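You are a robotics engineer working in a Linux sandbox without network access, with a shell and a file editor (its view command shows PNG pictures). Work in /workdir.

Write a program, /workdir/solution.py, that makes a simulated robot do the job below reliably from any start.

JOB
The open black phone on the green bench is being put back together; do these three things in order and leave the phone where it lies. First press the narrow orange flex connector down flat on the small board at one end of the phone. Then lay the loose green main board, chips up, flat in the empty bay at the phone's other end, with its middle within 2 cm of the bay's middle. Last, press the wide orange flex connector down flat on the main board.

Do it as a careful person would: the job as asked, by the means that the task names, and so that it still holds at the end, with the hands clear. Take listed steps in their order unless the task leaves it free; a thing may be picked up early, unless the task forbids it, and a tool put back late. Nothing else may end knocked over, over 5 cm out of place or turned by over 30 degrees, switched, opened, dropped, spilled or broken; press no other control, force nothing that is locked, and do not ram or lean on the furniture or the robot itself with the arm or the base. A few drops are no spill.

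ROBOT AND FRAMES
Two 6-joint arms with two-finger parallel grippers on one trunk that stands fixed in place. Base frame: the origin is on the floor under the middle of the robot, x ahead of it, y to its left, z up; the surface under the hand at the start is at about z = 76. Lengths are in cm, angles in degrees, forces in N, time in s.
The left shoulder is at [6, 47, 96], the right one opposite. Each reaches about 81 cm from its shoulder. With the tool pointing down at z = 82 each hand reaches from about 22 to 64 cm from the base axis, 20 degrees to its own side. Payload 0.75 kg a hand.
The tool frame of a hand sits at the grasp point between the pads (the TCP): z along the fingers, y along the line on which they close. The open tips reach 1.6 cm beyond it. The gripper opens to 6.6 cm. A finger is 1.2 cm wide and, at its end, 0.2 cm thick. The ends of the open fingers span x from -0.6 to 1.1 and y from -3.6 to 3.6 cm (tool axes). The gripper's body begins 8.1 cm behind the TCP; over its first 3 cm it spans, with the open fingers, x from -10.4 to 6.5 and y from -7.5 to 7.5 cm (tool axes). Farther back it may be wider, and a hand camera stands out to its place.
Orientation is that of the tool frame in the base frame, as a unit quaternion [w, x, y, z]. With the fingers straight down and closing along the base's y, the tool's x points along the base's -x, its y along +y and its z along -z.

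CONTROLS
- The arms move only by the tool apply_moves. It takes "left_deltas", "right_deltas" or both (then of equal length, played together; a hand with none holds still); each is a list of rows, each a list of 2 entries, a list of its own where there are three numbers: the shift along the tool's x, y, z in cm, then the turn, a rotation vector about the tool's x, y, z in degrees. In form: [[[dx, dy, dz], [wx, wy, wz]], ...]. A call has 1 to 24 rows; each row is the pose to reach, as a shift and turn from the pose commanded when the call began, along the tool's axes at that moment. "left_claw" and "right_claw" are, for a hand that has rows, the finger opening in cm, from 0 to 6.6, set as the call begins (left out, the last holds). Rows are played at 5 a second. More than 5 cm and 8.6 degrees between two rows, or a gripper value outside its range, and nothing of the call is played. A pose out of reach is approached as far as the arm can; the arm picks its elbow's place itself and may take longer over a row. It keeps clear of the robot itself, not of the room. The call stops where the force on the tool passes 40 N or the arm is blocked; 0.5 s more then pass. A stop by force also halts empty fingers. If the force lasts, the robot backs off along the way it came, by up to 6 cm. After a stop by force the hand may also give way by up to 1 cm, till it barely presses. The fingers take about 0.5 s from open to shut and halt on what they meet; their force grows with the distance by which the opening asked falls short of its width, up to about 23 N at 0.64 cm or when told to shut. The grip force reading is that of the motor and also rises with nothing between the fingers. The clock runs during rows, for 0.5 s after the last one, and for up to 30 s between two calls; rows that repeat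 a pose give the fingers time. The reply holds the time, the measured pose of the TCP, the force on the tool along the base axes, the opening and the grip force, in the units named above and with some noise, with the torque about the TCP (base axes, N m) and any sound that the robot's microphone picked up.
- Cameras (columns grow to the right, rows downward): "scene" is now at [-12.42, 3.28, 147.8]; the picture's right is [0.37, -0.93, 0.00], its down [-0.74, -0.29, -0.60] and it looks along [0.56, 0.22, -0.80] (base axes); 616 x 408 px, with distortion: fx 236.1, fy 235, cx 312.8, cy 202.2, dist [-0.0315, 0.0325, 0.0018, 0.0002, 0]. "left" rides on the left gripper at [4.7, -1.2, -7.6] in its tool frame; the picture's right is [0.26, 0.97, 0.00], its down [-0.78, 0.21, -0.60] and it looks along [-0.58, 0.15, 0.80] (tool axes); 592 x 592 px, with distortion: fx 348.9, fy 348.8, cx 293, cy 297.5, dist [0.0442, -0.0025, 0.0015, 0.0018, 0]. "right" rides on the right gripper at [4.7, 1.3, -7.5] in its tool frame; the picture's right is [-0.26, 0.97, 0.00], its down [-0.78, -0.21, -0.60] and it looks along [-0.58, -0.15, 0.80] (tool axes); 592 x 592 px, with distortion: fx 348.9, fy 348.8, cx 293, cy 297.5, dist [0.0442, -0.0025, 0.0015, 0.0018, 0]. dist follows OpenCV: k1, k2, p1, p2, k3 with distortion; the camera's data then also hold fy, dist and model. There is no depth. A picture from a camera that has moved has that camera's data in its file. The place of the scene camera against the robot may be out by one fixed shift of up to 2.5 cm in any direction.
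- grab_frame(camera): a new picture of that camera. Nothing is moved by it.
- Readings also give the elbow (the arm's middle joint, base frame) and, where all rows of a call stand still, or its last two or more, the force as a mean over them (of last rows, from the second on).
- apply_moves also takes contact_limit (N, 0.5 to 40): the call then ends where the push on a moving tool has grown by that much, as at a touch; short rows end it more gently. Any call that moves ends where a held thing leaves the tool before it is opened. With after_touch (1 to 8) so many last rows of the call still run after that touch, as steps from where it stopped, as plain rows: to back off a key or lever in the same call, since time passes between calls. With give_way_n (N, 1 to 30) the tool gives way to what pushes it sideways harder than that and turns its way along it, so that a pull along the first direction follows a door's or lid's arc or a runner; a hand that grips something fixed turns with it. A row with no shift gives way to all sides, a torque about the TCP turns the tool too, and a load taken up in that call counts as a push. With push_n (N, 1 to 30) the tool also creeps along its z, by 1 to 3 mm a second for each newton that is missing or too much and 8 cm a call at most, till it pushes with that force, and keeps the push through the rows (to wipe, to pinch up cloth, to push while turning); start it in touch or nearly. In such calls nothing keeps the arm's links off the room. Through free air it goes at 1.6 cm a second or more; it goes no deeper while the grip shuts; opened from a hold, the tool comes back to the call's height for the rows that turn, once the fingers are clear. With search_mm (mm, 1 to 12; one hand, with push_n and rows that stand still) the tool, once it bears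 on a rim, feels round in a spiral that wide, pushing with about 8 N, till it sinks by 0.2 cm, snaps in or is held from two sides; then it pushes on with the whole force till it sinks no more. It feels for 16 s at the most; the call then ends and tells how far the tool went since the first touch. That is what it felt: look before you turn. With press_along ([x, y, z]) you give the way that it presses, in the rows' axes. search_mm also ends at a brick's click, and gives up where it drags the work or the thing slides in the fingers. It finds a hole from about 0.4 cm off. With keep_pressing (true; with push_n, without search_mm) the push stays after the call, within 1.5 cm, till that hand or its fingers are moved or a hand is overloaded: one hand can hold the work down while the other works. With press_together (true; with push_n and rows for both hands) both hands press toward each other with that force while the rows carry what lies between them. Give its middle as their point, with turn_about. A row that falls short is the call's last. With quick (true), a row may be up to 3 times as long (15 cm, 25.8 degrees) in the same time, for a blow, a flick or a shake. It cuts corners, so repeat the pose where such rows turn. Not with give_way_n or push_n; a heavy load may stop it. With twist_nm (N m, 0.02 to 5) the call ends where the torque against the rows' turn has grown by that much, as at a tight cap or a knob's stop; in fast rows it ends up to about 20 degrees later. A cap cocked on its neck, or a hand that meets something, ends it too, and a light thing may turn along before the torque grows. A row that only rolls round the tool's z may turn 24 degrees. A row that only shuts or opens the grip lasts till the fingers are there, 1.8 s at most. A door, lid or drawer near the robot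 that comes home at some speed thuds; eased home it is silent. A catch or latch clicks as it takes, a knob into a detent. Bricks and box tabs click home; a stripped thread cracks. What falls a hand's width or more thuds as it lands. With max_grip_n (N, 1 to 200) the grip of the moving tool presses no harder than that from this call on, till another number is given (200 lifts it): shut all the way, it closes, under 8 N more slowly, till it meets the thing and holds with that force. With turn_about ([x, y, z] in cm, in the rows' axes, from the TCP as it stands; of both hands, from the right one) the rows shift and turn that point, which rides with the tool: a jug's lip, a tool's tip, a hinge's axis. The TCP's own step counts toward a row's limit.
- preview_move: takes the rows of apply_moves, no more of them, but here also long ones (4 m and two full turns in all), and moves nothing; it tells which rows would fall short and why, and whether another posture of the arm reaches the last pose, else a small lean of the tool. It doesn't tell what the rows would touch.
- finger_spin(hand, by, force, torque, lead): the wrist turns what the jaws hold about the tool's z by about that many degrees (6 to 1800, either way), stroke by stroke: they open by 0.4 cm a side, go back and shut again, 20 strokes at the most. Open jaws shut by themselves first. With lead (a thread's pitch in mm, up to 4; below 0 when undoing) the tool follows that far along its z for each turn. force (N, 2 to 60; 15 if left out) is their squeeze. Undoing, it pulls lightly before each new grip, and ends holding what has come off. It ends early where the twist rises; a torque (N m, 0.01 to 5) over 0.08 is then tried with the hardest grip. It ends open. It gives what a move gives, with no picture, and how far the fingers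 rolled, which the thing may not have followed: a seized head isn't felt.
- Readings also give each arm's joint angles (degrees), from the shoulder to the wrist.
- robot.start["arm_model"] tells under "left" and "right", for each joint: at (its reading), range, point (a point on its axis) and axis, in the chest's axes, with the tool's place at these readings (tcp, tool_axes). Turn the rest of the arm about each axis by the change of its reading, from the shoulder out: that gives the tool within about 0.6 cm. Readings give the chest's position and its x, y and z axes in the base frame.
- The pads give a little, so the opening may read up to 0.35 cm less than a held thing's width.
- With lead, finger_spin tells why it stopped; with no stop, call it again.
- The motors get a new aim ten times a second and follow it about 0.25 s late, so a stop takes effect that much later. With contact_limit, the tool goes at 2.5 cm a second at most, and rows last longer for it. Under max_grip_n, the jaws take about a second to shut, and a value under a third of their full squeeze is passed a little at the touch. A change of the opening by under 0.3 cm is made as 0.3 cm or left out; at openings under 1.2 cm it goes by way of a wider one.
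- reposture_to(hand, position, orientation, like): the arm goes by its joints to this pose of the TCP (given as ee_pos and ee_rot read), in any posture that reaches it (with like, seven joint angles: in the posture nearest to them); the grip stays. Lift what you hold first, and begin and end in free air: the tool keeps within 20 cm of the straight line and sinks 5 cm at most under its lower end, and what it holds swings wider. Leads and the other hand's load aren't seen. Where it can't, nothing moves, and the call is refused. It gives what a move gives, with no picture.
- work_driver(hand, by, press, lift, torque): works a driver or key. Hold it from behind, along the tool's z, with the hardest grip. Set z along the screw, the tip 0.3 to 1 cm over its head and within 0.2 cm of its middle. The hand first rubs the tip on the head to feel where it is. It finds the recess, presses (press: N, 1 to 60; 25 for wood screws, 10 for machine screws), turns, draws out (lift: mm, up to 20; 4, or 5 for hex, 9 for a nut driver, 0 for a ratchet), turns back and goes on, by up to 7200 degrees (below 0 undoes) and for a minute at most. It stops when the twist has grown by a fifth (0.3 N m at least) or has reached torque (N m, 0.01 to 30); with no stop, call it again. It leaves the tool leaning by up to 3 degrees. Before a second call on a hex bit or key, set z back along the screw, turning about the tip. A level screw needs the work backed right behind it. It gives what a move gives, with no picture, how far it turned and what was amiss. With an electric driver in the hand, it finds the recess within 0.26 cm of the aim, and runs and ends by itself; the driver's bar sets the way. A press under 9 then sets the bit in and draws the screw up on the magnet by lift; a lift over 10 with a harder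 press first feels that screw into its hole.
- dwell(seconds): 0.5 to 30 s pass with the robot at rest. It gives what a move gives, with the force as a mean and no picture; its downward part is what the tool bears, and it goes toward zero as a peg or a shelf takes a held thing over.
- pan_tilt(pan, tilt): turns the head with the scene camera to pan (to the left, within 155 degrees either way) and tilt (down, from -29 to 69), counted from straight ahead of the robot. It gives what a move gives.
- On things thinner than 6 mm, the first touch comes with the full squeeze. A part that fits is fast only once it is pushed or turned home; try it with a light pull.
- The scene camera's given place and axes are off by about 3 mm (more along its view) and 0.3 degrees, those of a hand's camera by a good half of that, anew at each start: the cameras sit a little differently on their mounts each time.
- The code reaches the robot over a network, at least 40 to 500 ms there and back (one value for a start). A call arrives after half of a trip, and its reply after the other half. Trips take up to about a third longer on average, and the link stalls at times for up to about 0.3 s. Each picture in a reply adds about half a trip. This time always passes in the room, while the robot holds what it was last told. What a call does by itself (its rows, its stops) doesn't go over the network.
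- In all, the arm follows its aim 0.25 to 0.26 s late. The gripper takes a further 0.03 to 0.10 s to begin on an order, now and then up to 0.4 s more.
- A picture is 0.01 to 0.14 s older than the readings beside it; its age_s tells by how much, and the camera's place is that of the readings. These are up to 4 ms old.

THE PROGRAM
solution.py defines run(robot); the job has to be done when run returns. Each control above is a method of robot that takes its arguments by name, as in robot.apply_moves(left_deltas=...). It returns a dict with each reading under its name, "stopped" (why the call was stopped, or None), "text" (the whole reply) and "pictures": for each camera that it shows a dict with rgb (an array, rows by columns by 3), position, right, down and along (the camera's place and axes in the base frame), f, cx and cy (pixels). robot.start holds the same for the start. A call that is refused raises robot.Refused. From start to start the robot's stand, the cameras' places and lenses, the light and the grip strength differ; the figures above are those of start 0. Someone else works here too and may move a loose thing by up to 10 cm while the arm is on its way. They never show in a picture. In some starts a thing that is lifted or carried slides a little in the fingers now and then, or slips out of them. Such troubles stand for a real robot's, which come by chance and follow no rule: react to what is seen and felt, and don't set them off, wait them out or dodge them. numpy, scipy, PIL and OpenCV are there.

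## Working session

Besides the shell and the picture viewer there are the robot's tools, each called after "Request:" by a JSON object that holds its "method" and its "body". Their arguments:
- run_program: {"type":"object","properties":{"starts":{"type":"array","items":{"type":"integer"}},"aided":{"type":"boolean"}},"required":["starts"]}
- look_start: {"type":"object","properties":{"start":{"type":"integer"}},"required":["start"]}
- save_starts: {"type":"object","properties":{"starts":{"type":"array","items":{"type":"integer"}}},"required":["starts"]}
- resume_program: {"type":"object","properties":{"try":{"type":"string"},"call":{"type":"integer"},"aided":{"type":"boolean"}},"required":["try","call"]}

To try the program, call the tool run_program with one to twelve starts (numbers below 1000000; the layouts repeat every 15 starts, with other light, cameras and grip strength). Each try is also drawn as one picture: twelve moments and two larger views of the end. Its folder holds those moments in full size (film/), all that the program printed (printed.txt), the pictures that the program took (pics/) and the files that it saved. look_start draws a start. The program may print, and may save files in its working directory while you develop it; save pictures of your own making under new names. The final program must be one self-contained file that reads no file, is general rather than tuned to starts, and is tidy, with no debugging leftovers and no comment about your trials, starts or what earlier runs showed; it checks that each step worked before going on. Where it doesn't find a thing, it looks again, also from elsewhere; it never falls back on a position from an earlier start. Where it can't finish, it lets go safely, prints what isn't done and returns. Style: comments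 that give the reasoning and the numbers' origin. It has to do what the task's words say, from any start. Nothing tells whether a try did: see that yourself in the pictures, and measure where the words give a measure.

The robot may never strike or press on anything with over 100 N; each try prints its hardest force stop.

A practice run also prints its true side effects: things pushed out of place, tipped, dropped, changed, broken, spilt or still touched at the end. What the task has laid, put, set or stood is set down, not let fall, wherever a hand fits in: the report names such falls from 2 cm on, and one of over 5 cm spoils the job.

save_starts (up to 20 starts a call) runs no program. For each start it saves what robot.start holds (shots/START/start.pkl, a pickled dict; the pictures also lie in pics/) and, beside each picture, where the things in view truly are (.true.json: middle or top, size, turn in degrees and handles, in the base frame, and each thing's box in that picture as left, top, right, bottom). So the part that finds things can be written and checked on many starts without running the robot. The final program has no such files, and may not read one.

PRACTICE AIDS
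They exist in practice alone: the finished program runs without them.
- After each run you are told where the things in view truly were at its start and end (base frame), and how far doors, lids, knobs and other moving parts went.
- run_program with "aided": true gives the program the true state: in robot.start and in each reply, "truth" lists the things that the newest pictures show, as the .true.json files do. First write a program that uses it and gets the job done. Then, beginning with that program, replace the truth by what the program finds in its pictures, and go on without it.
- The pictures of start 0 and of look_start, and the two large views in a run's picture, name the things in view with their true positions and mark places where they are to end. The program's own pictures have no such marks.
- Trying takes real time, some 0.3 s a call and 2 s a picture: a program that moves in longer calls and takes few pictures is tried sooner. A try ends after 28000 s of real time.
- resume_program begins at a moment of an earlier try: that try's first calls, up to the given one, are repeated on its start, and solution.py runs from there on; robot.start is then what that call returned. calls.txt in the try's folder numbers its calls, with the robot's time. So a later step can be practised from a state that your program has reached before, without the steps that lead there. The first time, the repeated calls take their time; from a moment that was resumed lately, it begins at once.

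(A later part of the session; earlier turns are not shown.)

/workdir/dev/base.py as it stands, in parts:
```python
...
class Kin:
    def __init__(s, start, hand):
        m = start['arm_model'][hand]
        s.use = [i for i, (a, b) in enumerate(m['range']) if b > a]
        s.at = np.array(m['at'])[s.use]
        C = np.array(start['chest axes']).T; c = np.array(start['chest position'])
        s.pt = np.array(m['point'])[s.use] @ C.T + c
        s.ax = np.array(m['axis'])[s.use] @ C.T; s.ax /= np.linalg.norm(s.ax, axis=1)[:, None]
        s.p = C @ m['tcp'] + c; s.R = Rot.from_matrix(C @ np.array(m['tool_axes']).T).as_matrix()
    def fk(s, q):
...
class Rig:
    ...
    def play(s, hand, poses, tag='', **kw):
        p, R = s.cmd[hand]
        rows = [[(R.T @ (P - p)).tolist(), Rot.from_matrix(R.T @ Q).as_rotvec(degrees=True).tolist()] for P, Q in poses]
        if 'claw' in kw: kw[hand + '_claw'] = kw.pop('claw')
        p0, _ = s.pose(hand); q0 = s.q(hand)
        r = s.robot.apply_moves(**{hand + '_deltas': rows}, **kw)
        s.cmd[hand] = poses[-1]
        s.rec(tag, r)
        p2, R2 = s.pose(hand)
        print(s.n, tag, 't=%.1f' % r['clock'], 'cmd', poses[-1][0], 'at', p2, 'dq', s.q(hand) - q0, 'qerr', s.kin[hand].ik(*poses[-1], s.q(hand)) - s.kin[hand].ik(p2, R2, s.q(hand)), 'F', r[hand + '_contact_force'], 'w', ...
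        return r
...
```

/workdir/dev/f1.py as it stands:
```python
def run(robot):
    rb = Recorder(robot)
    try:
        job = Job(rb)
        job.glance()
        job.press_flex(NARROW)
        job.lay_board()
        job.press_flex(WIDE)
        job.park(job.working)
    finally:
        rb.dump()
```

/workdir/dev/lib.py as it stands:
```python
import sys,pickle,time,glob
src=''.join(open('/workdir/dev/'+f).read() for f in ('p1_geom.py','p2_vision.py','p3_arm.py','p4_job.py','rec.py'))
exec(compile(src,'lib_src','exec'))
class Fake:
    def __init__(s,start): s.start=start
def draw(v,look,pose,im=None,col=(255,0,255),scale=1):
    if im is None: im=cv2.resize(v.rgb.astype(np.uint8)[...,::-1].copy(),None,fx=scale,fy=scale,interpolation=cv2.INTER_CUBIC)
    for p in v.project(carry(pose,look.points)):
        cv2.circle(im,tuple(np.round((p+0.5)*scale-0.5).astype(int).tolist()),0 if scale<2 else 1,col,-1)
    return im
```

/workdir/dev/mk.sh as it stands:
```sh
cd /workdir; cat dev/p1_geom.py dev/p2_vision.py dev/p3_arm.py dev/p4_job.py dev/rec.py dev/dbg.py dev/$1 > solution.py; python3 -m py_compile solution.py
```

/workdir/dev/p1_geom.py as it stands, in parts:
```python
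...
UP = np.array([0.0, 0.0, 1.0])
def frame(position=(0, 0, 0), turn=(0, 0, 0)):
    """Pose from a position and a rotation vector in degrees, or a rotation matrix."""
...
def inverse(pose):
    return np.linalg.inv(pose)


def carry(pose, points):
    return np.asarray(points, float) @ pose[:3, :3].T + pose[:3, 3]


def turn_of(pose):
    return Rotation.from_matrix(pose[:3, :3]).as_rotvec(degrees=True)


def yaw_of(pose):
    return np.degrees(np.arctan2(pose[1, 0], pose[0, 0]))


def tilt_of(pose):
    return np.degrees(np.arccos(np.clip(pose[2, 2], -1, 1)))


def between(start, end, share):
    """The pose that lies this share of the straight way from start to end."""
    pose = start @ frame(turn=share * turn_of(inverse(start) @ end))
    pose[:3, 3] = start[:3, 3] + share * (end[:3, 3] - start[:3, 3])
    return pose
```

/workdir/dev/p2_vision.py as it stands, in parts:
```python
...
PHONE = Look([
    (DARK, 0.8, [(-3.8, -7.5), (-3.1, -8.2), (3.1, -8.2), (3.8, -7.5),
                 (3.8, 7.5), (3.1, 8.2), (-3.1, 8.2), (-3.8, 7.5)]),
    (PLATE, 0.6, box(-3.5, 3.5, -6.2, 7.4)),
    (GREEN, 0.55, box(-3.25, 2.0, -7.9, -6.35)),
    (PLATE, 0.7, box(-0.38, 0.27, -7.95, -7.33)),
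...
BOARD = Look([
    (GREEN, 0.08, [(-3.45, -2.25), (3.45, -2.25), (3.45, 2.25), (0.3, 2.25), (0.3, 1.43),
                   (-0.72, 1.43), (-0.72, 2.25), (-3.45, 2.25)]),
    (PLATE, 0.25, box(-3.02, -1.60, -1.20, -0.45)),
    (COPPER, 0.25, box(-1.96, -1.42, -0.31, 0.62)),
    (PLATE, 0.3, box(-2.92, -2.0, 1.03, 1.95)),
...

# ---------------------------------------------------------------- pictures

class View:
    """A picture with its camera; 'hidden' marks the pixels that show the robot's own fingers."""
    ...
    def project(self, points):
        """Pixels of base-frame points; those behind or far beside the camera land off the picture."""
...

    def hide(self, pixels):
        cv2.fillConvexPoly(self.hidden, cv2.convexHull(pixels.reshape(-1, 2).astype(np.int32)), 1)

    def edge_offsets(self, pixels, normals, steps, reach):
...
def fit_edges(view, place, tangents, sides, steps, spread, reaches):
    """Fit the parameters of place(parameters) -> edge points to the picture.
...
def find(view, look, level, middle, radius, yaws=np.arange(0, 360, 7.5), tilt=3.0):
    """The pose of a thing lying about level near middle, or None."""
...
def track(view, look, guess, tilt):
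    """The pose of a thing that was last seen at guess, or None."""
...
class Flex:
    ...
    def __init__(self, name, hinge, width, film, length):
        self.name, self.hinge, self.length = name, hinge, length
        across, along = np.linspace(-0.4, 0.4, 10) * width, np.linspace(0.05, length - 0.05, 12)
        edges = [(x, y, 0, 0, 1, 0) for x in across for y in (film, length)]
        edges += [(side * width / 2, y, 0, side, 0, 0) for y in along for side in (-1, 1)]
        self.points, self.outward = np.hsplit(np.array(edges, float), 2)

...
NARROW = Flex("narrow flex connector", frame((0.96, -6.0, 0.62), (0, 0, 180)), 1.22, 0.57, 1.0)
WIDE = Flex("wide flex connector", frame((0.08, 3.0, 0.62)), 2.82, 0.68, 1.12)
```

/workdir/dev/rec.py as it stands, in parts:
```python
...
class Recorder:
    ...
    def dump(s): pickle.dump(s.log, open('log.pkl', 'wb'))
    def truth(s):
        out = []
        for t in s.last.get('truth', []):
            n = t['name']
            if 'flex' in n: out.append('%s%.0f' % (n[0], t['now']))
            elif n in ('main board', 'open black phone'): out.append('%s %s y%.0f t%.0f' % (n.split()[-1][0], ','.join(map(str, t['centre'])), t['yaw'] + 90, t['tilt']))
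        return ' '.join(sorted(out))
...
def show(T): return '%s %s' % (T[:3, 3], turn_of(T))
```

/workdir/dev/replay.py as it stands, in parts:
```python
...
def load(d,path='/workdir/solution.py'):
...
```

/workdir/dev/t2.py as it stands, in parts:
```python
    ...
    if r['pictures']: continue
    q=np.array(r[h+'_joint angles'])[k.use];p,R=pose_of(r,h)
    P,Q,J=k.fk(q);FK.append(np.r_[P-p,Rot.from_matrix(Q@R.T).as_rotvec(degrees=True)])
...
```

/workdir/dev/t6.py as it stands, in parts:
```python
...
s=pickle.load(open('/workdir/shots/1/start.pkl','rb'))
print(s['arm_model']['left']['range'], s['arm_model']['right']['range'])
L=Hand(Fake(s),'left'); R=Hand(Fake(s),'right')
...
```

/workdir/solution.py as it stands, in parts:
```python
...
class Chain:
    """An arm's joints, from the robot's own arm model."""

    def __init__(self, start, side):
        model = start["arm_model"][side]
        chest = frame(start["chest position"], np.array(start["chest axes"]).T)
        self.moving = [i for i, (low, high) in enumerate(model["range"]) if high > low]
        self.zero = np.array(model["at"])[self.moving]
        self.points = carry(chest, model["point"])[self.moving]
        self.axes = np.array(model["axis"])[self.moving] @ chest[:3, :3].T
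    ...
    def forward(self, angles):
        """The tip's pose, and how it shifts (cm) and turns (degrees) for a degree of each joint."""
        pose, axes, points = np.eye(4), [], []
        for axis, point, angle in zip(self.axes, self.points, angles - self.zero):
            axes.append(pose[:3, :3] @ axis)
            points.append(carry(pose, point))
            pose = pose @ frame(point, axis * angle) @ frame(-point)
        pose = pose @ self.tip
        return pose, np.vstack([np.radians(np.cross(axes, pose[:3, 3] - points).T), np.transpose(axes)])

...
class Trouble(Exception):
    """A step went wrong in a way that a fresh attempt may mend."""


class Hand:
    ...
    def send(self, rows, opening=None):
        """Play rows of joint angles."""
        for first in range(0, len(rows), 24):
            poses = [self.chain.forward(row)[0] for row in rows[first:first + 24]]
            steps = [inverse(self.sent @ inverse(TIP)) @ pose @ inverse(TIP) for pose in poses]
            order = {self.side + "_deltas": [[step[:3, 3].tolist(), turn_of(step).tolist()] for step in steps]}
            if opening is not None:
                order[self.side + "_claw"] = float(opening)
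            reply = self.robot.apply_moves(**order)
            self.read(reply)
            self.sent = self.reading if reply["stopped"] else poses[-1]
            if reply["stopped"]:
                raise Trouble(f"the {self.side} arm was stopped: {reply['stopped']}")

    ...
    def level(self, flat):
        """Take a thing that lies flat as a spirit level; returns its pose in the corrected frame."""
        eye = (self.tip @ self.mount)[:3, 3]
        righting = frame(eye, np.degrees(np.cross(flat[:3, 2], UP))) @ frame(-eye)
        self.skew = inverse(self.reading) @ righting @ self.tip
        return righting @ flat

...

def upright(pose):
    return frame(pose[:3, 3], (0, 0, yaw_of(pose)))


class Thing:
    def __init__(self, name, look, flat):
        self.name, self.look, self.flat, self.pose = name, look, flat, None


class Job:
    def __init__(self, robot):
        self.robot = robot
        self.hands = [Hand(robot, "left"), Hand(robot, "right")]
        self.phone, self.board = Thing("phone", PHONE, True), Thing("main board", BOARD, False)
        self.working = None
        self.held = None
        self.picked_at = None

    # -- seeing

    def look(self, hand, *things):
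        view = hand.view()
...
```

```bash
cd /workdir/dev; mkdir -p old/v3; cp p?_*.py old/v3/; python3 - <<'E'
s=open('p1_geom.py').read()
i=s.index('def between')
s=s[:i]+'''def upright(pose):
    return frame(pose[:3, 3], (0, 0, yaw_of(pose)))


def raised(pose, height):
    return frame(height * UP) @ pose


def error_to(goal, pose):
    """The shift (cm) and turn (degrees) along the base axes that take pose to goal."""
    return np.append(goal[:3, 3] - pose[:3, 3], turn_of(goal @ inverse(pose)))


def stages(start, end, length, angle):
    """Poses along the straight way after start up to end, at most this length and angle apart."""
    shift, turn = np.split(error_to(end, start), 2)
    count = int(max(np.linalg.norm(shift) / length, np.linalg.norm(turn) / angle)) + 1
    return [frame(start[:3, 3] + share * shift, share * turn) @ frame(turn=start[:3, :3])
            for share in np.arange(1, count + 1) / count]

'''
open('p1_geom.py','w').write(s)

s=open('p2_vision.py').read()
s=s.replace('''    def hide(self, pixels):
        cv2.fillConvexPoly(self.hidden, cv2.convexHull(pixels.reshape(-1, 2).astype(np.int32)), 1)
''','''    def without(self, pixels):
        """The same view with the hull of these pixels hidden too."""
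        view = copy.copy(self)
        view.hidden = cv2.fillConvexPoly(self.hidden.copy(), cv2.convexHull(pixels.reshape(-1, 2).astype(np.int32)), 1)
        return view
''')
open('p2_vision.py','w').write(s)
E
cat > p3_arm.py <<'E'
# ---------------------------------------------------------------- arm and hand

TIP = frame((0.31, 0, 1.6), np.diag([-1.0, 1.0, -1.0]))
OPEN = 6.6

FINGER_EDGES = [((-0.47, 0, 0), (0.47, 0, 0), (0, 1, 0)),
                ((0.47, 0, 0), (1.39, 0.25, 2.6), (0, 1, 0)),
                ((-0.47, 0.35, 0), (-1.01, 1.42, 2.6), (1, 0, 0))]
FINGER = np.array([[(-0.6, -0.1, -0.1), (0.6, -0.1, -0.1), (0.6, 0.45, -0.1), (-0.6, 0.45, -0.1)],
                   [(-1.2, -0.1, 2.6), (1.6, -0.1, 2.6), (1.6, 1.6, 2.6), (-1.2, 1.6, 2.6)]])
KNUCKLE = np.array([[(-1.6, 1.0, 5.0), (0, 1.0, 5.0), (0, 2.8, 5.0), (-1.6, 2.8, 5.0)],
                    [(-1.8, 1.0, 5.6), (0, 1.0, 5.6), (0, 2.8, 5.6), (-1.8, 2.8, 5.6)]])
SAG = np.array([0.0, -0.6, 0.15, 0.0, 0.0, 0.0])
PLAY = np.array([0.15, 1.15, 0.45, 0.2, 0.22, 0.2])
SLIP = np.array([0.08, 0.15, 0.2, 0.2, 0.25, 0.25])
MOBILITY = np.array([0.2, 0.4, 0.5, 0.15, 0.25, 0.4])
REACH = 57.0
BENCH = 76.0
SAFE = BENCH + 10


class Trouble(Exception):
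    """A step went wrong in a way that a fresh attempt may mend."""


class Chain:
    """An arm's joints, from the robot's own arm model."""

    def __init__(self, start, side):
        model = start["arm_model"][side]
        chest = frame(start["chest position"], np.array(start["chest axes"]).T)
        self.moving = [i for i, (low, high) in enumerate(model["range"]) if high > low]
        self.low, self.high = np.array(model["range"])[self.moving].T
        self.zero = np.array(model["at"])[self.moving]
        self.points = carry(chest, model["point"])[self.moving]
        self.axes = np.array(model["axis"])[self.moving] @ chest[:3, :3].T
        self.tip = chest @ frame(model["tcp"], np.array(model["tool_axes"]).T) @ TIP

    def forward(self, angles):
        """The tip's pose, and how it shifts (cm) and turns (degrees) for a degree of each joint."""
        pose, axes, points = np.eye(4), [], []
        for axis, point, angle in zip(self.axes, self.points, angles - self.zero):
            axes.append(pose[:3, :3] @ axis)
            points.append(carry(pose, point))
            pose = pose @ frame(point, axis * angle) @ frame(-point)
        pose = pose @ self.tip
        return pose, np.vstack([np.radians(np.cross(axes, pose[:3, 3] - points).T), np.transpose(axes)])

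    def solve(self, goal, angles):
        """The joint angles for this pose of the tip, found from these angles on."""
        angles = np.array(angles, float)
        for _ in range(40):
            pose, jacobian = self.forward(angles)
            miss = error_to(goal, pose)
            if np.abs(miss).max() < 2e-3:
                return (angles + 180) % 360 - 180
            step = np.linalg.solve(jacobian.T @ jacobian + 1e-5 * np.eye(6), jacobian.T @ miss)
            angles += step / max(1, np.abs(step).max() / 15)
        raise Trouble("a pose is out of reach")


class Hand:
    def __init__(self, robot, side):
        self.robot, self.side = robot, side
        self.chain = Chain(robot.start, side)
        self.skew = np.eye(4)
        self.read(robot.start)
        self.sent = self.reading
        self.sag, self.play, self.learning = SAG, PLAY, 0.5
        self.mount, self.mount_share = None, -1
        self.calibrate(View(robot.start["pictures"][side]))

    @property
    def tip(self):
        return self.reading @ self.skew

    def read(self, reply):
        w, x, y, z = reply[self.side + "_ee_rot"]
        self.reading = frame(reply[self.side + "_ee_pos"], Rotation.from_quat([x, y, z, w]).as_matrix()) @ TIP
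        self.angles = self.chain.solve(self.reading, np.array(reply[self.side + "_joint angles"])[self.chain.moving])
        self.opening = reply[self.side + "_grip_width"]

    def angles_for(self, goal, near):
        return self.chain.solve(goal @ inverse(self.skew), near)

    def distance(self, point):
        return np.linalg.norm(point[:2] - self.chain.points[0, :2])

    def within_reach(self, pose):
        shoulder, pose = self.chain.points[0, :2], pose.copy()
        pose[:2, 3] = shoulder + (pose[:2, 3] - shoulder) * min(1, REACH / self.distance(pose[:3, 3]))
        return pose

    def send(self, rows, opening=None):
        """Play rows of joint angles."""
        if np.any((rows < self.chain.low) | (rows > self.chain.high)):
            raise Trouble(f"a joint of the {self.side} arm would reach its stop")
        poses = [self.sent]
        for row in rows:
            poses += stages(poses[-1], self.chain.forward(row)[0], 4.5, 8)
        for first in range(1, len(poses), 24):
            part = poses[first:first + 24]
            steps = [TIP @ inverse(self.sent) @ pose @ inverse(TIP) for pose in part]
            order = {self.side + "_deltas": [[step[:3, 3].tolist(), turn_of(step).tolist()] for step in steps]}
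            if opening is not None:
                order[self.side + "_claw"] = float(opening)
            reply = self.robot.apply_moves(**order)
            self.read(reply)
            if reply["stopped"]:
                self.sent, self.learning = self.reading, 0.9
                raise Trouble(f"the {self.side} arm was stopped: {reply['stopped']}")
            self.sent = part[-1]

    def follow(self, path, opening):
        rows, way, mark, run = [], np.zeros(6), path[0], np.zeros(6)
        slides = np.ptp(path, axis=0) > SLIP
        for before, after in zip(path, path[1:]):
            moves = slides & (np.abs(after - mark) > 0.05)
            new_way = np.where(moves, np.sign(after - mark), way)
            run = np.where(new_way == way, run, 0) + moves * (after - mark)
            if np.any(np.abs(new_way - way) * self.play > 0.4):
                rows.append(before + self.sag + new_way * self.play)
            way, mark = new_way, np.where(moves, after, mark)
            rows.append(after + self.sag + way * self.play)
        self.send(rows + [rows[-1]] * 2 + [path[-1] + self.sag], opening)
        short = np.clip(path[-1] - self.angles, -3 * self.learning, 3 * self.learning) * (np.abs(run) > 0.7)
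        self.sag = self.sag + self.learning * short
        self.play = np.clip(self.play + 0.12 * way * short, 0.7 * PLAY, 2 * PLAY)
        self.learning = max(0.25, 0.7 * self.learning)

    def line(self, goals, step):
        path = [self.angles]
        for start, end in zip([self.tip, *goals], goals):
            for pose in stages(start, end, step, 6):
                path.append(self.angles_for(pose, path[-1]))
        if np.abs(np.diff(path, axis=0)).max() > 90:
            raise Trouble(f"the {self.side} wrist has no room for that turn")
        return path

    def move(self, *goals, step=2.5, opening=None):
        self.follow(self.line(goals, step), opening)

    def travel(self, goal, opening=None):
        """A long move: up to the goal's height first, then by the joints, so the wrist turns the way it has room."""
        path = self.line([raised(self.tip, max(0, min(goal[2, 3], SAFE) - self.tip[2, 3]))], 1.5)
        last = self.angles_for(goal, path[-1])
        count = int(np.max(np.abs(last - path[-1]) / (3, 3, 4, 7, 7, 7))) + 1
        self.follow(path + list(np.linspace(path[-1], last, count + 1)[1:]), opening)

    def grip(self, opening):
        self.send([self.chain.solve(self.sent, self.angles)] * 4, opening)

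    def creep(self, goal, tolerance):
        waited, last = np.zeros(6), np.zeros(6)
        for _ in range(20):
            miss = error_to(goal, self.tip)
            if np.all(np.abs(miss) < tolerance):
                break
            system = np.vstack([self.chain.forward(self.angles)[1] / tolerance[:, None], np.diag(1 / MOBILITY)])
            wanted = np.linalg.lstsq(system, np.append(miss / tolerance, np.zeros(6)), rcond=None)[0]
            waited, last = np.where(wanted * last > 0, waited + 1, 0), wanted
            limit = self.play * (0.8 + 0.04 * waited) + 0.5 * np.abs(wanted)
            self.send([self.angles + self.sag + np.clip(10 * wanted, -limit, limit)])
        self.send([self.angles + self.sag])

    def press(self, depth):
        lever = self.chain.forward(self.angles)[1][2]
        rest = self.angles + self.sag
        push = -np.sign(lever) * self.play * (np.abs(lever) > 0.2)
        self.send([rest + push - lever / (lever @ lever) * depth * share for share in (0, 0.25, 0.5, 0.75, 1, 1)])

    def view(self, picture=None):
        view = View(picture or self.robot.grab_frame(camera=self.side)["pictures"][self.side])
        if self.mount_share < 0.95 and self.opening > OPEN - 0.1:
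            self.calibrate(view)
        view.pose = self.tip @ self.mount
        for sign in (-1, 1):
            for part in (FINGER, KNUCKLE):
                end, shaft = view.project(carry(self.tip, (part + (0, self.opening / 2, 0)) * (1, sign, 1)))
                view = view.without(np.array([end, end + 8 * (shaft - end)]))
        return view

    def level(self, flat):
        """Take a thing that lies flat as a spirit level; returns its pose in the corrected frame."""
        eye = (self.tip @ self.mount)[:3, 3]
        righting = frame(eye, np.degrees(np.cross(flat[:3, 2], UP))) @ frame(-eye)
        self.skew = inverse(self.reading) @ righting @ self.tip
        return righting @ flat

    def calibrate(self, view):
        view = copy.copy(view)
        view.pose = inverse(self.reading) @ view.pose
        shares = (np.arange(14)[:, None] + 1) / 15
        points, tangents, sides = [], [], []
        for mirror in (np.array([1, -1, 1]), np.array([1, 1, 1])):
            for start, end, inward in map(np.array, FINGER_EDGES):
                points.extend((start + shares * (end - start) + (0, self.opening / 2, 0)) * mirror)
                tangents.extend([(end - start) * mirror] * len(shares))
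                sides.extend([inward * mirror] * len(shares))
        points, tangents, sides = map(np.array, (points, tangents, sides))
        darker = np.full(points.shape, -3 ** -0.5)
        rgb, view.rgb = view.rgb, np.minimum(view.rgb.max(axis=2, keepdims=True), 90).repeat(3, axis=2)
        rough, _, _ = fit_edges(view, lambda shift: points + shift, tangents, sides, darker, [0.3] * 3,
                                (20, 16, 12, 12, 8, 8))
        view.rgb = rgb
        fine, _, fitting = fit_edges(view, lambda shift: points + rough + shift, tangents, sides, darker, [0.3] * 3,
                                     (5, 4, 3, 2, 2))
        if fitting.mean() > self.mount_share:
            self.mount, self.mount_share = frame(-rough - fine) @ view.pose, fitting.mean()


E
cat > p4_job.py <<'E'
# ---------------------------------------------------------------- the job

BACKWARD = frame(turn=(0, 0, 180))
GRIP = frame((-2.5, 0, 0)) @ BACKWARD
CORNERS = np.array([(x, y, 0) for x in (-3.45, 3.45) for y in (-2.25, 2.25)])
BOARD_BOX = np.vstack([1.04 * CORNERS, 1.04 * CORNERS + 0.3 * UP])
BAY = frame((0, 5.6, 0.42))
SPOTS = [(38, 0), (38, 13), (48, 0), (48, 13), (29, 0), (29, 13), (38, -12), (38, 26), (48, 26), (29, 26)]
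ATTEMPTS = 6


def slanted(y, z):
    """The board in the phone's frame, with its socket edge at y, z and its far edge raised."""
    return frame((0, y, z), (9, 0, 0)) @ frame((0, 2.25, 0))


class Thing:
    def __init__(self, name, look, level, flat):
        self.name, self.look, self.level, self.flat, self.pose = name, look, level, flat, None


class Job:
    def __init__(self, robot):
        self.hands = [Hand(robot, "left"), Hand(robot, "right")]
        self.phone, self.board = Thing("phone", PHONE, BENCH, True), Thing("main board", BOARD, BENCH + 0.7, False)
        self.hand = None
        self.held = None
        self.board_rest = None
        for hand in self.hands:
            view = hand.view(robot.start["pictures"][hand.side])
            for thing in (self.phone, self.board):
                if thing.pose is None:
                    thing.pose = find(view, thing.look, thing.level, view.pose[:2, 3] + (8, 0), 20)

    # -- seeing

    def uncovered(self, view, thing):
        if thing is self.board or self.board.pose is None:
            return view
        return view.without(view.project(carry(self.board.pose, BOARD_BOX)))

    def look(self, *things):
        view = self.hand.view()
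        if self.held is not None:
            self.board.pose = self.hand.tip @ self.held
        for thing in things:
            guess, tilt = (upright(thing.pose), 0.5) if thing.flat else (thing.pose, 4)
            pose = track(self.uncovered(view, thing), thing.look, guess, tilt)
            if pose is None:
                raise Trouble(f"the {thing.name} isn't where it was")
            thing.pose = pose
        if self.held is not None:
            self.held = inverse(self.hand.tip) @ self.board.pose
            self.check_hold()
        return view

    def seek(self, thing):
        hand = self.hand
        last = np.array(SPOTS[0]) if thing.pose is None else thing.pose[:2, 3]
        mirror = (1, 1 if hand.side == "left" else -1)
        spots = sorted(np.array(SPOTS) * mirror, key=lambda spot: np.linalg.norm(spot - last))
        for spot, height in [(last, 9)] + [(spot, 17) for spot in [last] + spots]:
            hand.travel(hand.within_reach(frame((spot[0] - 1, spot[1], BENCH + height)) @ BACKWARD), OPEN)
            pose = find(self.uncovered(hand.view(), thing), thing.look, thing.level, spot, height + 2,
                        tilt=3 if thing.flat else 8)
            if pose is not None:
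                thing.pose = hand.level(pose) if thing.flat else pose
                if height == 9:
                    return
                last = thing.pose[:2, 3]
                hand.travel(hand.within_reach(frame((last[0] - 1, last[1], BENCH + 9)) @ BACKWARD), OPEN)
                self.look(thing)
                return
        thing.pose = None
        raise Trouble(f"the {thing.name} is nowhere to be seen")

    def place_of(self, thing, point=(0, 0, 0)):
        if thing.pose is None:
            self.use(self.hands[self.hand is self.hands[0]])
            self.seek(thing)
        return carry(thing.pose, point)

    # -- moving

    def park(self, hand):
        hand.travel(frame((32, 27 if hand.side == "left" else -27, BENCH + 20)) @ BACKWARD, OPEN)

    def use(self, hand):
        if hand is not self.hand:
            self.park(self.hands[hand is self.hands[0]])
            self.hand = hand

    def use_nearest(self, *points):
        self.use(min(self.hands, key=lambda hand: max(map(hand.distance, points))))

    def on_phone(self, point):
        return upright(self.phone.pose) @ frame(point) @ BACKWARD

    def align(self, things, goal, tolerance, step=2.5, opening=None):
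        """Move and look in turn until the tip is at goal(), which follows what is seen."""
        tolerance = np.append(np.broadcast_to(tolerance, 3), np.array([2, 2, 1]) + 2 * np.min(tolerance))
        for attempt in range(8):
            miss = np.abs(error_to(goal(), self.hand.tip))
            if attempt and np.all(miss < tolerance):
                return
            if np.any(miss > np.maximum(tolerance, 0.3)) or not attempt and opening is not None:
                self.hand.move(goal(), step=step, opening=opening)
            else:
                self.hand.creep(goal(), 0.6 * tolerance)
            self.look(*things)
        raise Trouble(f"the {self.hand.side} hand doesn't get to its place")

    def back_off(self, height=3):
        self.hand.move(raised(self.hand.tip, height), step=0.5)

    def let_go(self):
        if self.hand is None:
            return
        if self.held is not None and self.holds_board():
            self.back_off(1)
            goal = self.board_rest @ inverse(self.held)
            self.hand.travel(raised(goal, 1.2))
            self.hand.move(raised(goal, 0.1 + max(0, self.held[2, 3])), step=0.3)
            self.board.pose = self.board_rest
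        if self.held is not None:
            self.held = None
            self.hand.grip(5.5)
        if self.hand.tip[2, 3] < BENCH + 6:
            self.back_off()

    # -- the flex connectors

    def flex_angle(self, flex):
        x, y, _ = carry(flex.hinge, (0, 0.5, 0))
        for shift in (2, 0):
            self.hand.move(self.on_phone((x + shift, y, 4)), opening=OPEN)
            angle = flex.angle(self.look(self.phone), self.phone.pose)
            if angle is not None:
                return angle
        raise Trouble(f"the {flex.name} can't be made out")

    def press_flex(self, flex):
        def over(length, height):
            return self.on_phone(carry(flex.hinge, (0, length, height)))

        aim = 0.62 * flex.length
        self.align([self.phone], lambda: over(-1.2, 2.2), 0.4, opening=0)
        self.align([self.phone], lambda: over(-1.2, 0.75), (0.3, 0.35, 0.2), step=0.5)
        self.align([self.phone], lambda: over(aim, 0.75), (0.2, 0.15, 0.3), step=0.4)
        self.hand.move(over(aim, 0.03), step=0.2)
        self.hand.press(1.0)
        self.look(self.phone)
        x, y, z = (inverse(self.phone.pose @ flex.hinge) @ self.hand.tip)[:3, 3]
        self.back_off()
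        if abs(x) > flex.width / 2 + 0.2 or not 0.25 < y < flex.length + 0.15 or z > 0.27:
            raise Trouble(f"the fingers didn't take the {flex.name} all the way down")
        angle = self.flex_angle(flex)
        if angle > 14:
            raise Trouble(f"the {flex.name} still stands at {angle:.0f} degrees")

    # -- the main board

    def holds_board(self):
        return abs(self.hand.opening - 4.45) < 0.35

    def check_hold(self):
        x, y, z = (inverse(self.held @ GRIP))[:3, 3]
        if not self.holds_board():
            raise Trouble("the main board isn't between the fingers")
        if abs(x) > 0.9 or not -0.3 < z < 0.35 or tilt_of(self.held) > 12:
            raise Trouble("the main board sits badly in the fingers")

    def pick_board(self):
        hand = self.hand
        roll = hand.angles_for(self.board.pose @ GRIP, hand.angles)[5]
        grip = GRIP @ frame(turn=(0, 0, roll - np.clip(roll, -168, 168)))

        def over(height):
            return raised(self.board.pose, height) @ grip

        hand.travel(over(3.5), 5.5)
        self.look(self.board)
        self.align([self.board], lambda: over(0.8), (0.3, 0.2, 0.25), step=0.7)
        for depth in (0.1, 0.2, 0.4):
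            hand.move(over(-depth), step=0.25)
            self.look(self.board)
            _, y, z = (inverse(over(0)) @ hand.tip)[:3, 3]
            if abs(y) > 0.5:
                raise Trouble("a finger has come down on the main board")
            if z < 0.07:
                break
        if self.board_rest is None:
            self.board_rest = self.board.pose
        self.held = inverse(grip)
        hand.grip(3.6)
        self.look(self.board)
        self.back_off(0.8)
        self.look(self.board)

    def slide_in(self):
        def board_at(y, z):
            return upright(self.phone.pose) @ slanted(y, z) @ inverse(self.held)

        def jut():
            return max(0, -inverse(self.held)[2, 3])

        things = [self.board, self.phone]
        self.hand.travel(board_at(5.2, 1.9))
        self.look(*things)
        self.align(things, lambda: board_at(4.8, 1.25), (0.08, 0.3, 0.2), step=0.4)
        self.align(things, lambda: board_at(4.7, 0.65), (0.15, 0.3, 0.1), step=0.3)
        self.align(things, lambda: board_at(3.6, 0.65), (0.15, 0.25, 0.2), step=0.3)
        self.align(things, lambda: board_at(3.36, 0.68 + jut()), (0.08, 0.08, 0.12), step=0.3)
        self.held = None
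        self.hand.grip(self.hand.opening + 0.4)
        self.look(*things)
        self.back_off()

    def lie(self):
        """The board's corners in the bay's frame."""
        return carry(inverse(self.phone.pose @ BAY) @ self.board.pose, CORNERS)

    def nudge(self):
        corners = self.lie()
        overhang = (corners - CORNERS) * np.sign(CORNERS)
        corner, axis = np.unravel_index(overhang[:, :2].argmax(), (4, 2))
        outward = np.eye(3)[axis] * np.sign(CORNERS[corner])
        spot = CORNERS[corner] * np.where(outward, 1, 0.7 if outward[1] < 0 else 0.35)
        edge = carry(inverse(self.phone.pose) @ self.board.pose, spot)
        edge[2] = max(edge[2] + 0.1, 0.72 if outward[1] < 0 else 1.02)
        start = edge + outward * ((0.47, 0.35)[axis] + 0.35)
        self.align([self.phone], lambda: self.on_phone(start + 1.5 * UP), 0.4, opening=0)
        self.align([self.phone], lambda: self.on_phone(start), (0.2, 0.2, 0.06), step=0.4)
        self.hand.move(self.on_phone(start - outward * (0.45 + overhang[corner, axis])), step=0.15)
        self.back_off()

    def seated(self):
        self.hand.move(self.on_phone((-2, 4.5, 4)), opening=OPEN)
        self.look(self.board, self.phone)
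        shifts = self.lie() - CORNERS
        return np.abs(shifts[:, :2]).max() < 0.3 and shifts[:, 2].max() < 0.27

    def seat_board(self):
        for _ in range(3):
            if self.seated():
                return
            if np.abs(self.lie() - CORNERS).max() > 1.2:
                break
            self.nudge()
        raise Trouble("the main board doesn't lie flat in its bay")

    # -- the three steps

    def narrow_step(self):
        self.use_nearest(self.place_of(self.phone, NARROW.hinge[:3, 3]))
        self.seek(self.phone)
        self.press_flex(NARROW)

    def board_step(self):
        self.use_nearest(self.place_of(self.phone, BAY[:3, 3]), self.place_of(self.board))
        self.seek(self.phone)
        self.seek(self.board)
        if np.abs(self.lie() - CORNERS).max() > 1.2:
            self.pick_board()
            self.slide_in()
        self.seat_board()

    def wide_step(self):
        self.seek(self.phone)
        self.board.pose = self.phone.pose @ BAY
        self.press_flex(WIDE)
        self.seat_board()


def run(robot):
    job = Job(robot)
    steps = [("press the narrow flex connector down", job.narrow_step),
             ("lay the main board in its bay", job.board_step),
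             ("press the wide flex connector down", job.wide_step)]
    failures = 0
    while steps and failures < ATTEMPTS:
        try:
            if failures:
                job.let_go()
            steps[0][1]()
            steps, failures = steps[1:], 0
        except (Trouble, robot.Refused) as trouble:
            failures += 1
            print(f"Attempt {failures} to {steps[0][0]} failed: {trouble}.")
    for _ in range(3):
        try:
            job.let_go()
            for hand in job.hands:
                if hand is job.hand:
                    job.park(hand)
            break
        except (Trouble, robot.Refused) as trouble:
            print(f"Clearing the hands was held up: {trouble}.")
    print("Not done: " + "; ".join(name for name, _ in steps) + "." if steps else "All three steps are done.")
E
sed -i 's/self.name, self.hinge, self.length = name, hinge, length/self.name, self.hinge, self.width, self.length = name, hinge, width, length/' p2_vision.py
cat > dbg.py <<'E'
_run = run
def _fmt(s): return ' '.join(s.split()).replace('[ ', '[')
def _say(job, s):
    rb = job.hands[0].robot
    print(_fmt('%d %.0fs %s' % (rb.n, rb.clock, s)), '|', rb.truth())
_goal = [None]
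def _wrap(name, after=None, before=None):
    f = getattr(Job, name)
    def g(self, *a, **k):
        if before: before(self, *a)
        r = f(self, *a, **k)
        if after: after(self, r, *a)
        return r
    setattr(Job, name, g)
def _looked(job, r, *things):
    s = 'look'
    if _goal[0]: s += ' miss %s' % error_to(_goal[0](), job.hand.tip)
    elif job.phone in things: s += ' tip %s' % (inverse(job.phone.pose) @ job.hand.tip)[:3, 3]
    elif job.held is None: s += ' tipB %s' % (inverse(job.board.pose) @ job.hand.tip)[:3, 3]
    if job.held is not None and job.phone not in things: s += ' held %.2f %s' % (job.hand.opening, show(inverse(job.held @ GRIP)))
    if job.board in things and job.phone in things:
        b = inverse(job.phone.pose) @ job.board.pose
        s += ' edge %s %s' % (carry(b, (0, -2.25, 0)), turn_of(b))
    _say(job, s)
_wrap('look', _looked)
_al = Job.align
def _align(self, things, goal, *a, **k):
    _goal[0] = goal
    try: _al(self, things, goal, *a, **k)
    finally: _goal[0] = None
Job.align = _align
_wrap('flex_angle', lambda j, r, f: _say(j, 'ANGLE %s %.1f' % (f.name[:4], r)))
_wrap('seated', lambda j, r: _say(j, 'SEATED %s z %s' % (r, j.lie()[:, 2])))
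_wrap('seek', lambda j, r, t: _say(j, 'seek %s %s skew %s' % (t.name, show(t.pose), turn_of(j.hand.skew))))
for _n in ('nudge', 'pick_board', 'slide_in', 'press_flex', 'let_go'): _wrap(_n, None, lambda j, *a, n=_n: _say(j, '== ' + n))
def run(robot):
    rb = Recorder(robot)
    try: _run(rb)
    finally: rb.dump()
E
echo > f1.py; cd ..; sh dev/mk.sh f1.py; cat > /tmp/t.py <<'E'
exec(open('/workdir/dev/lib.py').read())
s=pickle.load(open('/workdir/shots/1/start.pkl','rb'))
for side in('left','right'):
    h=Hand(Fake(s),side)
    for yaw in(0,10,170,180,190):
        print(side,yaw,h.angles_for(frame((40,0,80),(0,0,yaw)),h.angles))
E
python3 /tmp/t.py
```

```text
left 0 [53.87 58.24 41.68  0.04 80.11 53.83]
left 10 [53.85 58.08 42.01  0.04 79.94 63.8 ]
left 170 [  54.34   56.79   44.54   -0.03   78.65 -135.69]
left 180 [  54.37   56.93   44.27   -0.04   78.79 -125.66]
left 190 [  54.4    57.08   43.96   -0.04   78.94 -115.63]
right 0 [53.87 58.2  41.76  0.04 80.08 53.8 ]
right 10 [53.9  58.35 41.46  0.03 80.23 43.84]
right 170 [  54.4    57.13   43.84   -0.04   79.01 -115.65]
right 180 [  54.38   56.97   44.16   -0.03   78.85 -125.67]
right 190 [  54.34   56.83   44.44   -0.03   78.7  -135.71]
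```

```bash
cd /workdir/dev; python3 - <<'E'
s=open('p3_arm.py').read()
s=s.replace('''    def send(self, rows''','''    def turn_to_spare(self, goal):
        """The turn about the vertical that keeps the wrist's last joint clear of its stops at goal."""
        angles = self.angles_for(goal, self.angles)
        return frame(turn=(np.clip(angles[5], -168, 168) - angles[5]) * self.chain.forward(angles)[1][5, 5] * UP)

    def send(self, rows''')
open('p3_arm.py','w').write(s)
s=open('p4_job.py').read()
s=s.replace('''        roll = hand.angles_for(self.board.pose @ GRIP, hand.angles)[5]
        grip = GRIP @ frame(turn=(0, 0, roll - np.clip(roll, -168, 168)))
''','''        grip = GRIP @ hand.turn_to_spare(self.board.pose @ GRIP)
''')
s=s.replace('''        def jut():
            return max(0, -inverse(self.held)[2, 3])

''','').replace('jut())','self.jut())').replace('max(0, self.held[2, 3])','self.jut()')
s=s.replace('''    def check_hold(self):''','''    def jut(self):
        return max(0, -inverse(self.held)[2, 3])

    def check_hold(self):''')
open('p4_job.py','w').write(s)
E
cd ..; sh dev/mk.sh f1.py
```

```text
(no output)
```

Request:
{"method": "run_program", "body": {"starts": [1], "aided": true}}

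```text
start 1: the program ran to its end; ended at 228 s after 180 calls; force stops 0; side effects: none; picture: runs/014_start1/film.png
truly, at the start (base frame, cm): narrow flex connector middle [44.0, -8.5, 76.8], turned to 22.0 degrees (shut 0.0, open 100.0); main board middle [42.0, 14.0, 77.4], turned -90.0 degrees; main board bay top [43.0, 3.6, 76.3], turned -89.0 degrees; wide flex connector middle [43.1, 1.7, 76.9], turned to 24.0 degrees (shut 0.0, open 100.0); charging board middle [42.4, -9.1, 76.5], turned -90.0 degrees; open black phone middle [43.0, -2.0, 76.4], turned -90.0 degrees; ceramic soldering tile middle [42.0, 14.0, 76.6], turned -90.0 degrees; alcohol dabber pot middle [53.5, 22.5, 78.6], turned -90.0 degrees; warmer dial middle [60.5, -9.5, 79.8], turned to 0.0 degrees (shut 0.0, open 270.0); warmer switch middle [61.1, -14.8, 79.8], turned to -11.0 degrees (shut -11.0, open 11.0); flux jar lid middle [55.0, -27.0, 78.8], turned -90.0 degrees; flux swab middle [44.1, -31.0, 76.3], turned -4.0 degrees; flux jar middle [55.0, -27.0, 77.5], turned -90.0 degrees; opening pick middle [53.9, 30.1, 76.1], turned 10.0 degrees; opening pick middle [54.8, 33.7, 76.1], turned -40.0 degrees; screen warmer middle [68.0, -7.0, 80.5], turned -90.0 degrees
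truly, at the end (base frame, cm): narrow flex connector middle [44.4, -10.2, 76.6], turned to 1.5 degrees (shut 0.0, open 100.0); main board middle [43.1, 1.9, 76.7], turned -89.0 degrees; main board bay top [43.1, 1.9, 76.3], turned -87.0 degrees; wide flex connector middle [43.3, -0.3, 77.2], turned to 59.4 degrees (shut 0.0, open 100.0); flux swab middle [44.1, -31.0, 76.3], turned -4.0 degrees; ceramic soldering tile middle [42.5, 13.2, 76.6], turned -89.0 degrees; charging board middle [42.9, -10.8, 76.5], turned -88.0 degrees; alcohol dabber pot middle [53.5, 22.5, 78.6], turned -90.0 degrees; flux jar lid middle [55.0, -27.0, 78.8], turned -90.0 degrees; flux jar middle [55.0, -27.0, 77.5], turned -90.0 degrees; screw tray middle [48.4, 44.5, 76.9], turned -90.0 degrees; open black phone middle [43.3, -3.7, 76.4], turned -88.0 degrees; warmer switch middle [61.1, -14.8, 79.8], turned to -11.0 degrees (shut -11.0, open 11.0); board brush middle [62.4, 30.3, 76.4], turned -10.0 degrees; insulating tape roll middle [50.1, 53.1, 76.8], turned -90.0 degrees; warmer dial middle [60.5, -9.5, 79.8], turned to 0.0 degrees (shut 0.0, open 270.0)
truly, parts that move: narrow flex connector turns from 0 (shut) to 100 (open) degrees: 22 at the start, 0.6 to 22 on the way, 1.5 at the end; wide flex connector turns from 0 (shut) to 100 (open) degrees: 24 at the start, 23.9 to 59.4 on the way, 59.4 at the end; warmer dial turns from 0 (shut) to 270 (open) degrees: 0 at the start, 0 to 0 on the way, 0 at the end; warmer switch turns from -11 (shut) to 11 (open) degrees: -11 at the start, -11 to -11 on the way, -11 at the end; bench drawer slides from 0 (shut) to 320 (open) mm: 0 at the start, 0 to 0 on the way, 0 at the end; test button slides from 0 (shut) to 2 (open) mm: -0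 at the start, -0 to -0 on the way, -0 at the end; power key slides from 0 (shut) to 1 (open) mm: -0 at the start, -0 to -0 on the way, -0 at the end
| b 43.1,1.9,76.7 y1 t0 n2 p 43.3,-3.7,76.4 y2 t0 w59
166 208s look tip [-1.95 4.66 4.12] edge [-0.1 3.27 0.45] [-0.49 -0.39 -0.46] | b 43.1,1.9,76.7 y1 t0 n2 p 43.3,-3.7,76.4 y2 t0 w59
166 208s SEATED True z [0. -0.04 0.05 0.01] | b 43.1,1.9,76.7 y1 t0 n2 p 43.3,-3.7,76.4 y2 t0 w59
168 210s seek phone [43.44 -3.41 75.84] [0. -0. 5.71] skew [0.31 -0.76 -0.01] | b 43.1,1.9,76.7 y1 t0 n2 p 43.3,-3.7,76.4 y2 t0 w59
168 210s == press_flex | b 43.1,1.9,76.7 y1 t0 n2 p 43.3,-3.7,76.4 y2 t0 w59
Attempt 1 to press the wide flex connector down failed: a pose is out of reach.
168 210s == let_go | b 43.1,1.9,76.7 y1 t0 n2 p 43.3,-3.7,76.4 y2 t0 w59
170 213s seek phone [43.45 -3.37 75.82] [-0. 0. 5.75] skew [0.16 -0.63 -0.01] | b 43.1,1.9,76.7 y1 t0 n2 p 43.3,-3.7,76.4 y2 t0 w59
170 213s == press_flex | b 43.1,1.9,76.7 y1 t0 n2 p 43.3,-3.7,76.4 y2 t0 w59
Attempt 2 to press the wide flex connector down failed: a pose is out of reach.
170 213s == let_go | b 43.1,1.9,76.7 y1 t0 n2 p 43.3,-3.7,76.4 y2 t0 w59
172 215s seek phone [43.43 -3.46 75.84] [0. -0. 5.65] skew [0.33 -0.73 -0.01] | b 43.1,1.9,76.7 y1 t0 n2 p 43.3,-3.7,76.4 y2 t0 w59
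172 215s == press_flex | b 43.1,1.9,76.7 y1 t0 n2 p 43.3,-3.7,76.4 y2 t0 w59
Attempt 3 to press the wide flex connector down failed: a pose is out of reach.
172 215s == let_go | b 43.1,1.9,76.7 y1 t0 n2 p 43.3,-3.7,76.4 y2 t0 w59
174 217s seek phone [43.46 -3.41 75.83] [-0. 0. 5.72] skew [0.28 -0.72 -0.01] | b 43.1,1.9,76.7 y1 t0 n2 p 43.3,-3.7,76.4 y2 t0 w59
174 217s == press_flex | b 43.1,1.9,76.7 y1 t0 n2 p 43.3,-3.7,76.4 y2 t0 w59
Attempt 4 to press the wide flex connector down failed: a pose is out of reach.
174 217s == let_go | b 43.1,1.9,76.7 y1 t0 n2 p 43.3,-3.7,76.4 y2 t0 w59
176 220s seek phone [43.45 -3.4 75.82] [-0. 0. 5.72] skew [0.26 -0.7 -0.01] | b 43.1,1.9,76.7 y1 t0 n2 p 43.3,-3.7,76.4 y2 t0 w59
176 220s == press_flex | b 43.1,1.9,76.7 y1 t0 n2 p 43.3,-3.7,76.4 y2 t0 w59
Attempt 5 to press the wide flex connector down failed: a pose is out of reach.
176 220s == let_go | b 43.1,1.9,76.7 y1 t0 n2 p 43.3,-3.7,76.4 y2 t0 w59
178 222s seek phone [43.44 -3.39 75.79] [-0. 0. 5.73] skew [0.17 -0.68 -0.01] | b 43.1,1.9,76.7 y1 t0 n2 p 43.3,-3.7,76.4 y2 t0 w59
178 222s == press_flex | b 43.1,1.9,76.7 y1 t0 n2 p 43.3,-3.7,76.4 y2 t0 w59
Attempt 6 to press the wide flex connector down failed: a pose is out of reach.
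178 222s == let_go | b 43.1,1.9,76.7 y1 t0 n2 p 43.3,-3.7,76.4 y2 t0 w59
Not done: press the wide flex connector down.
```

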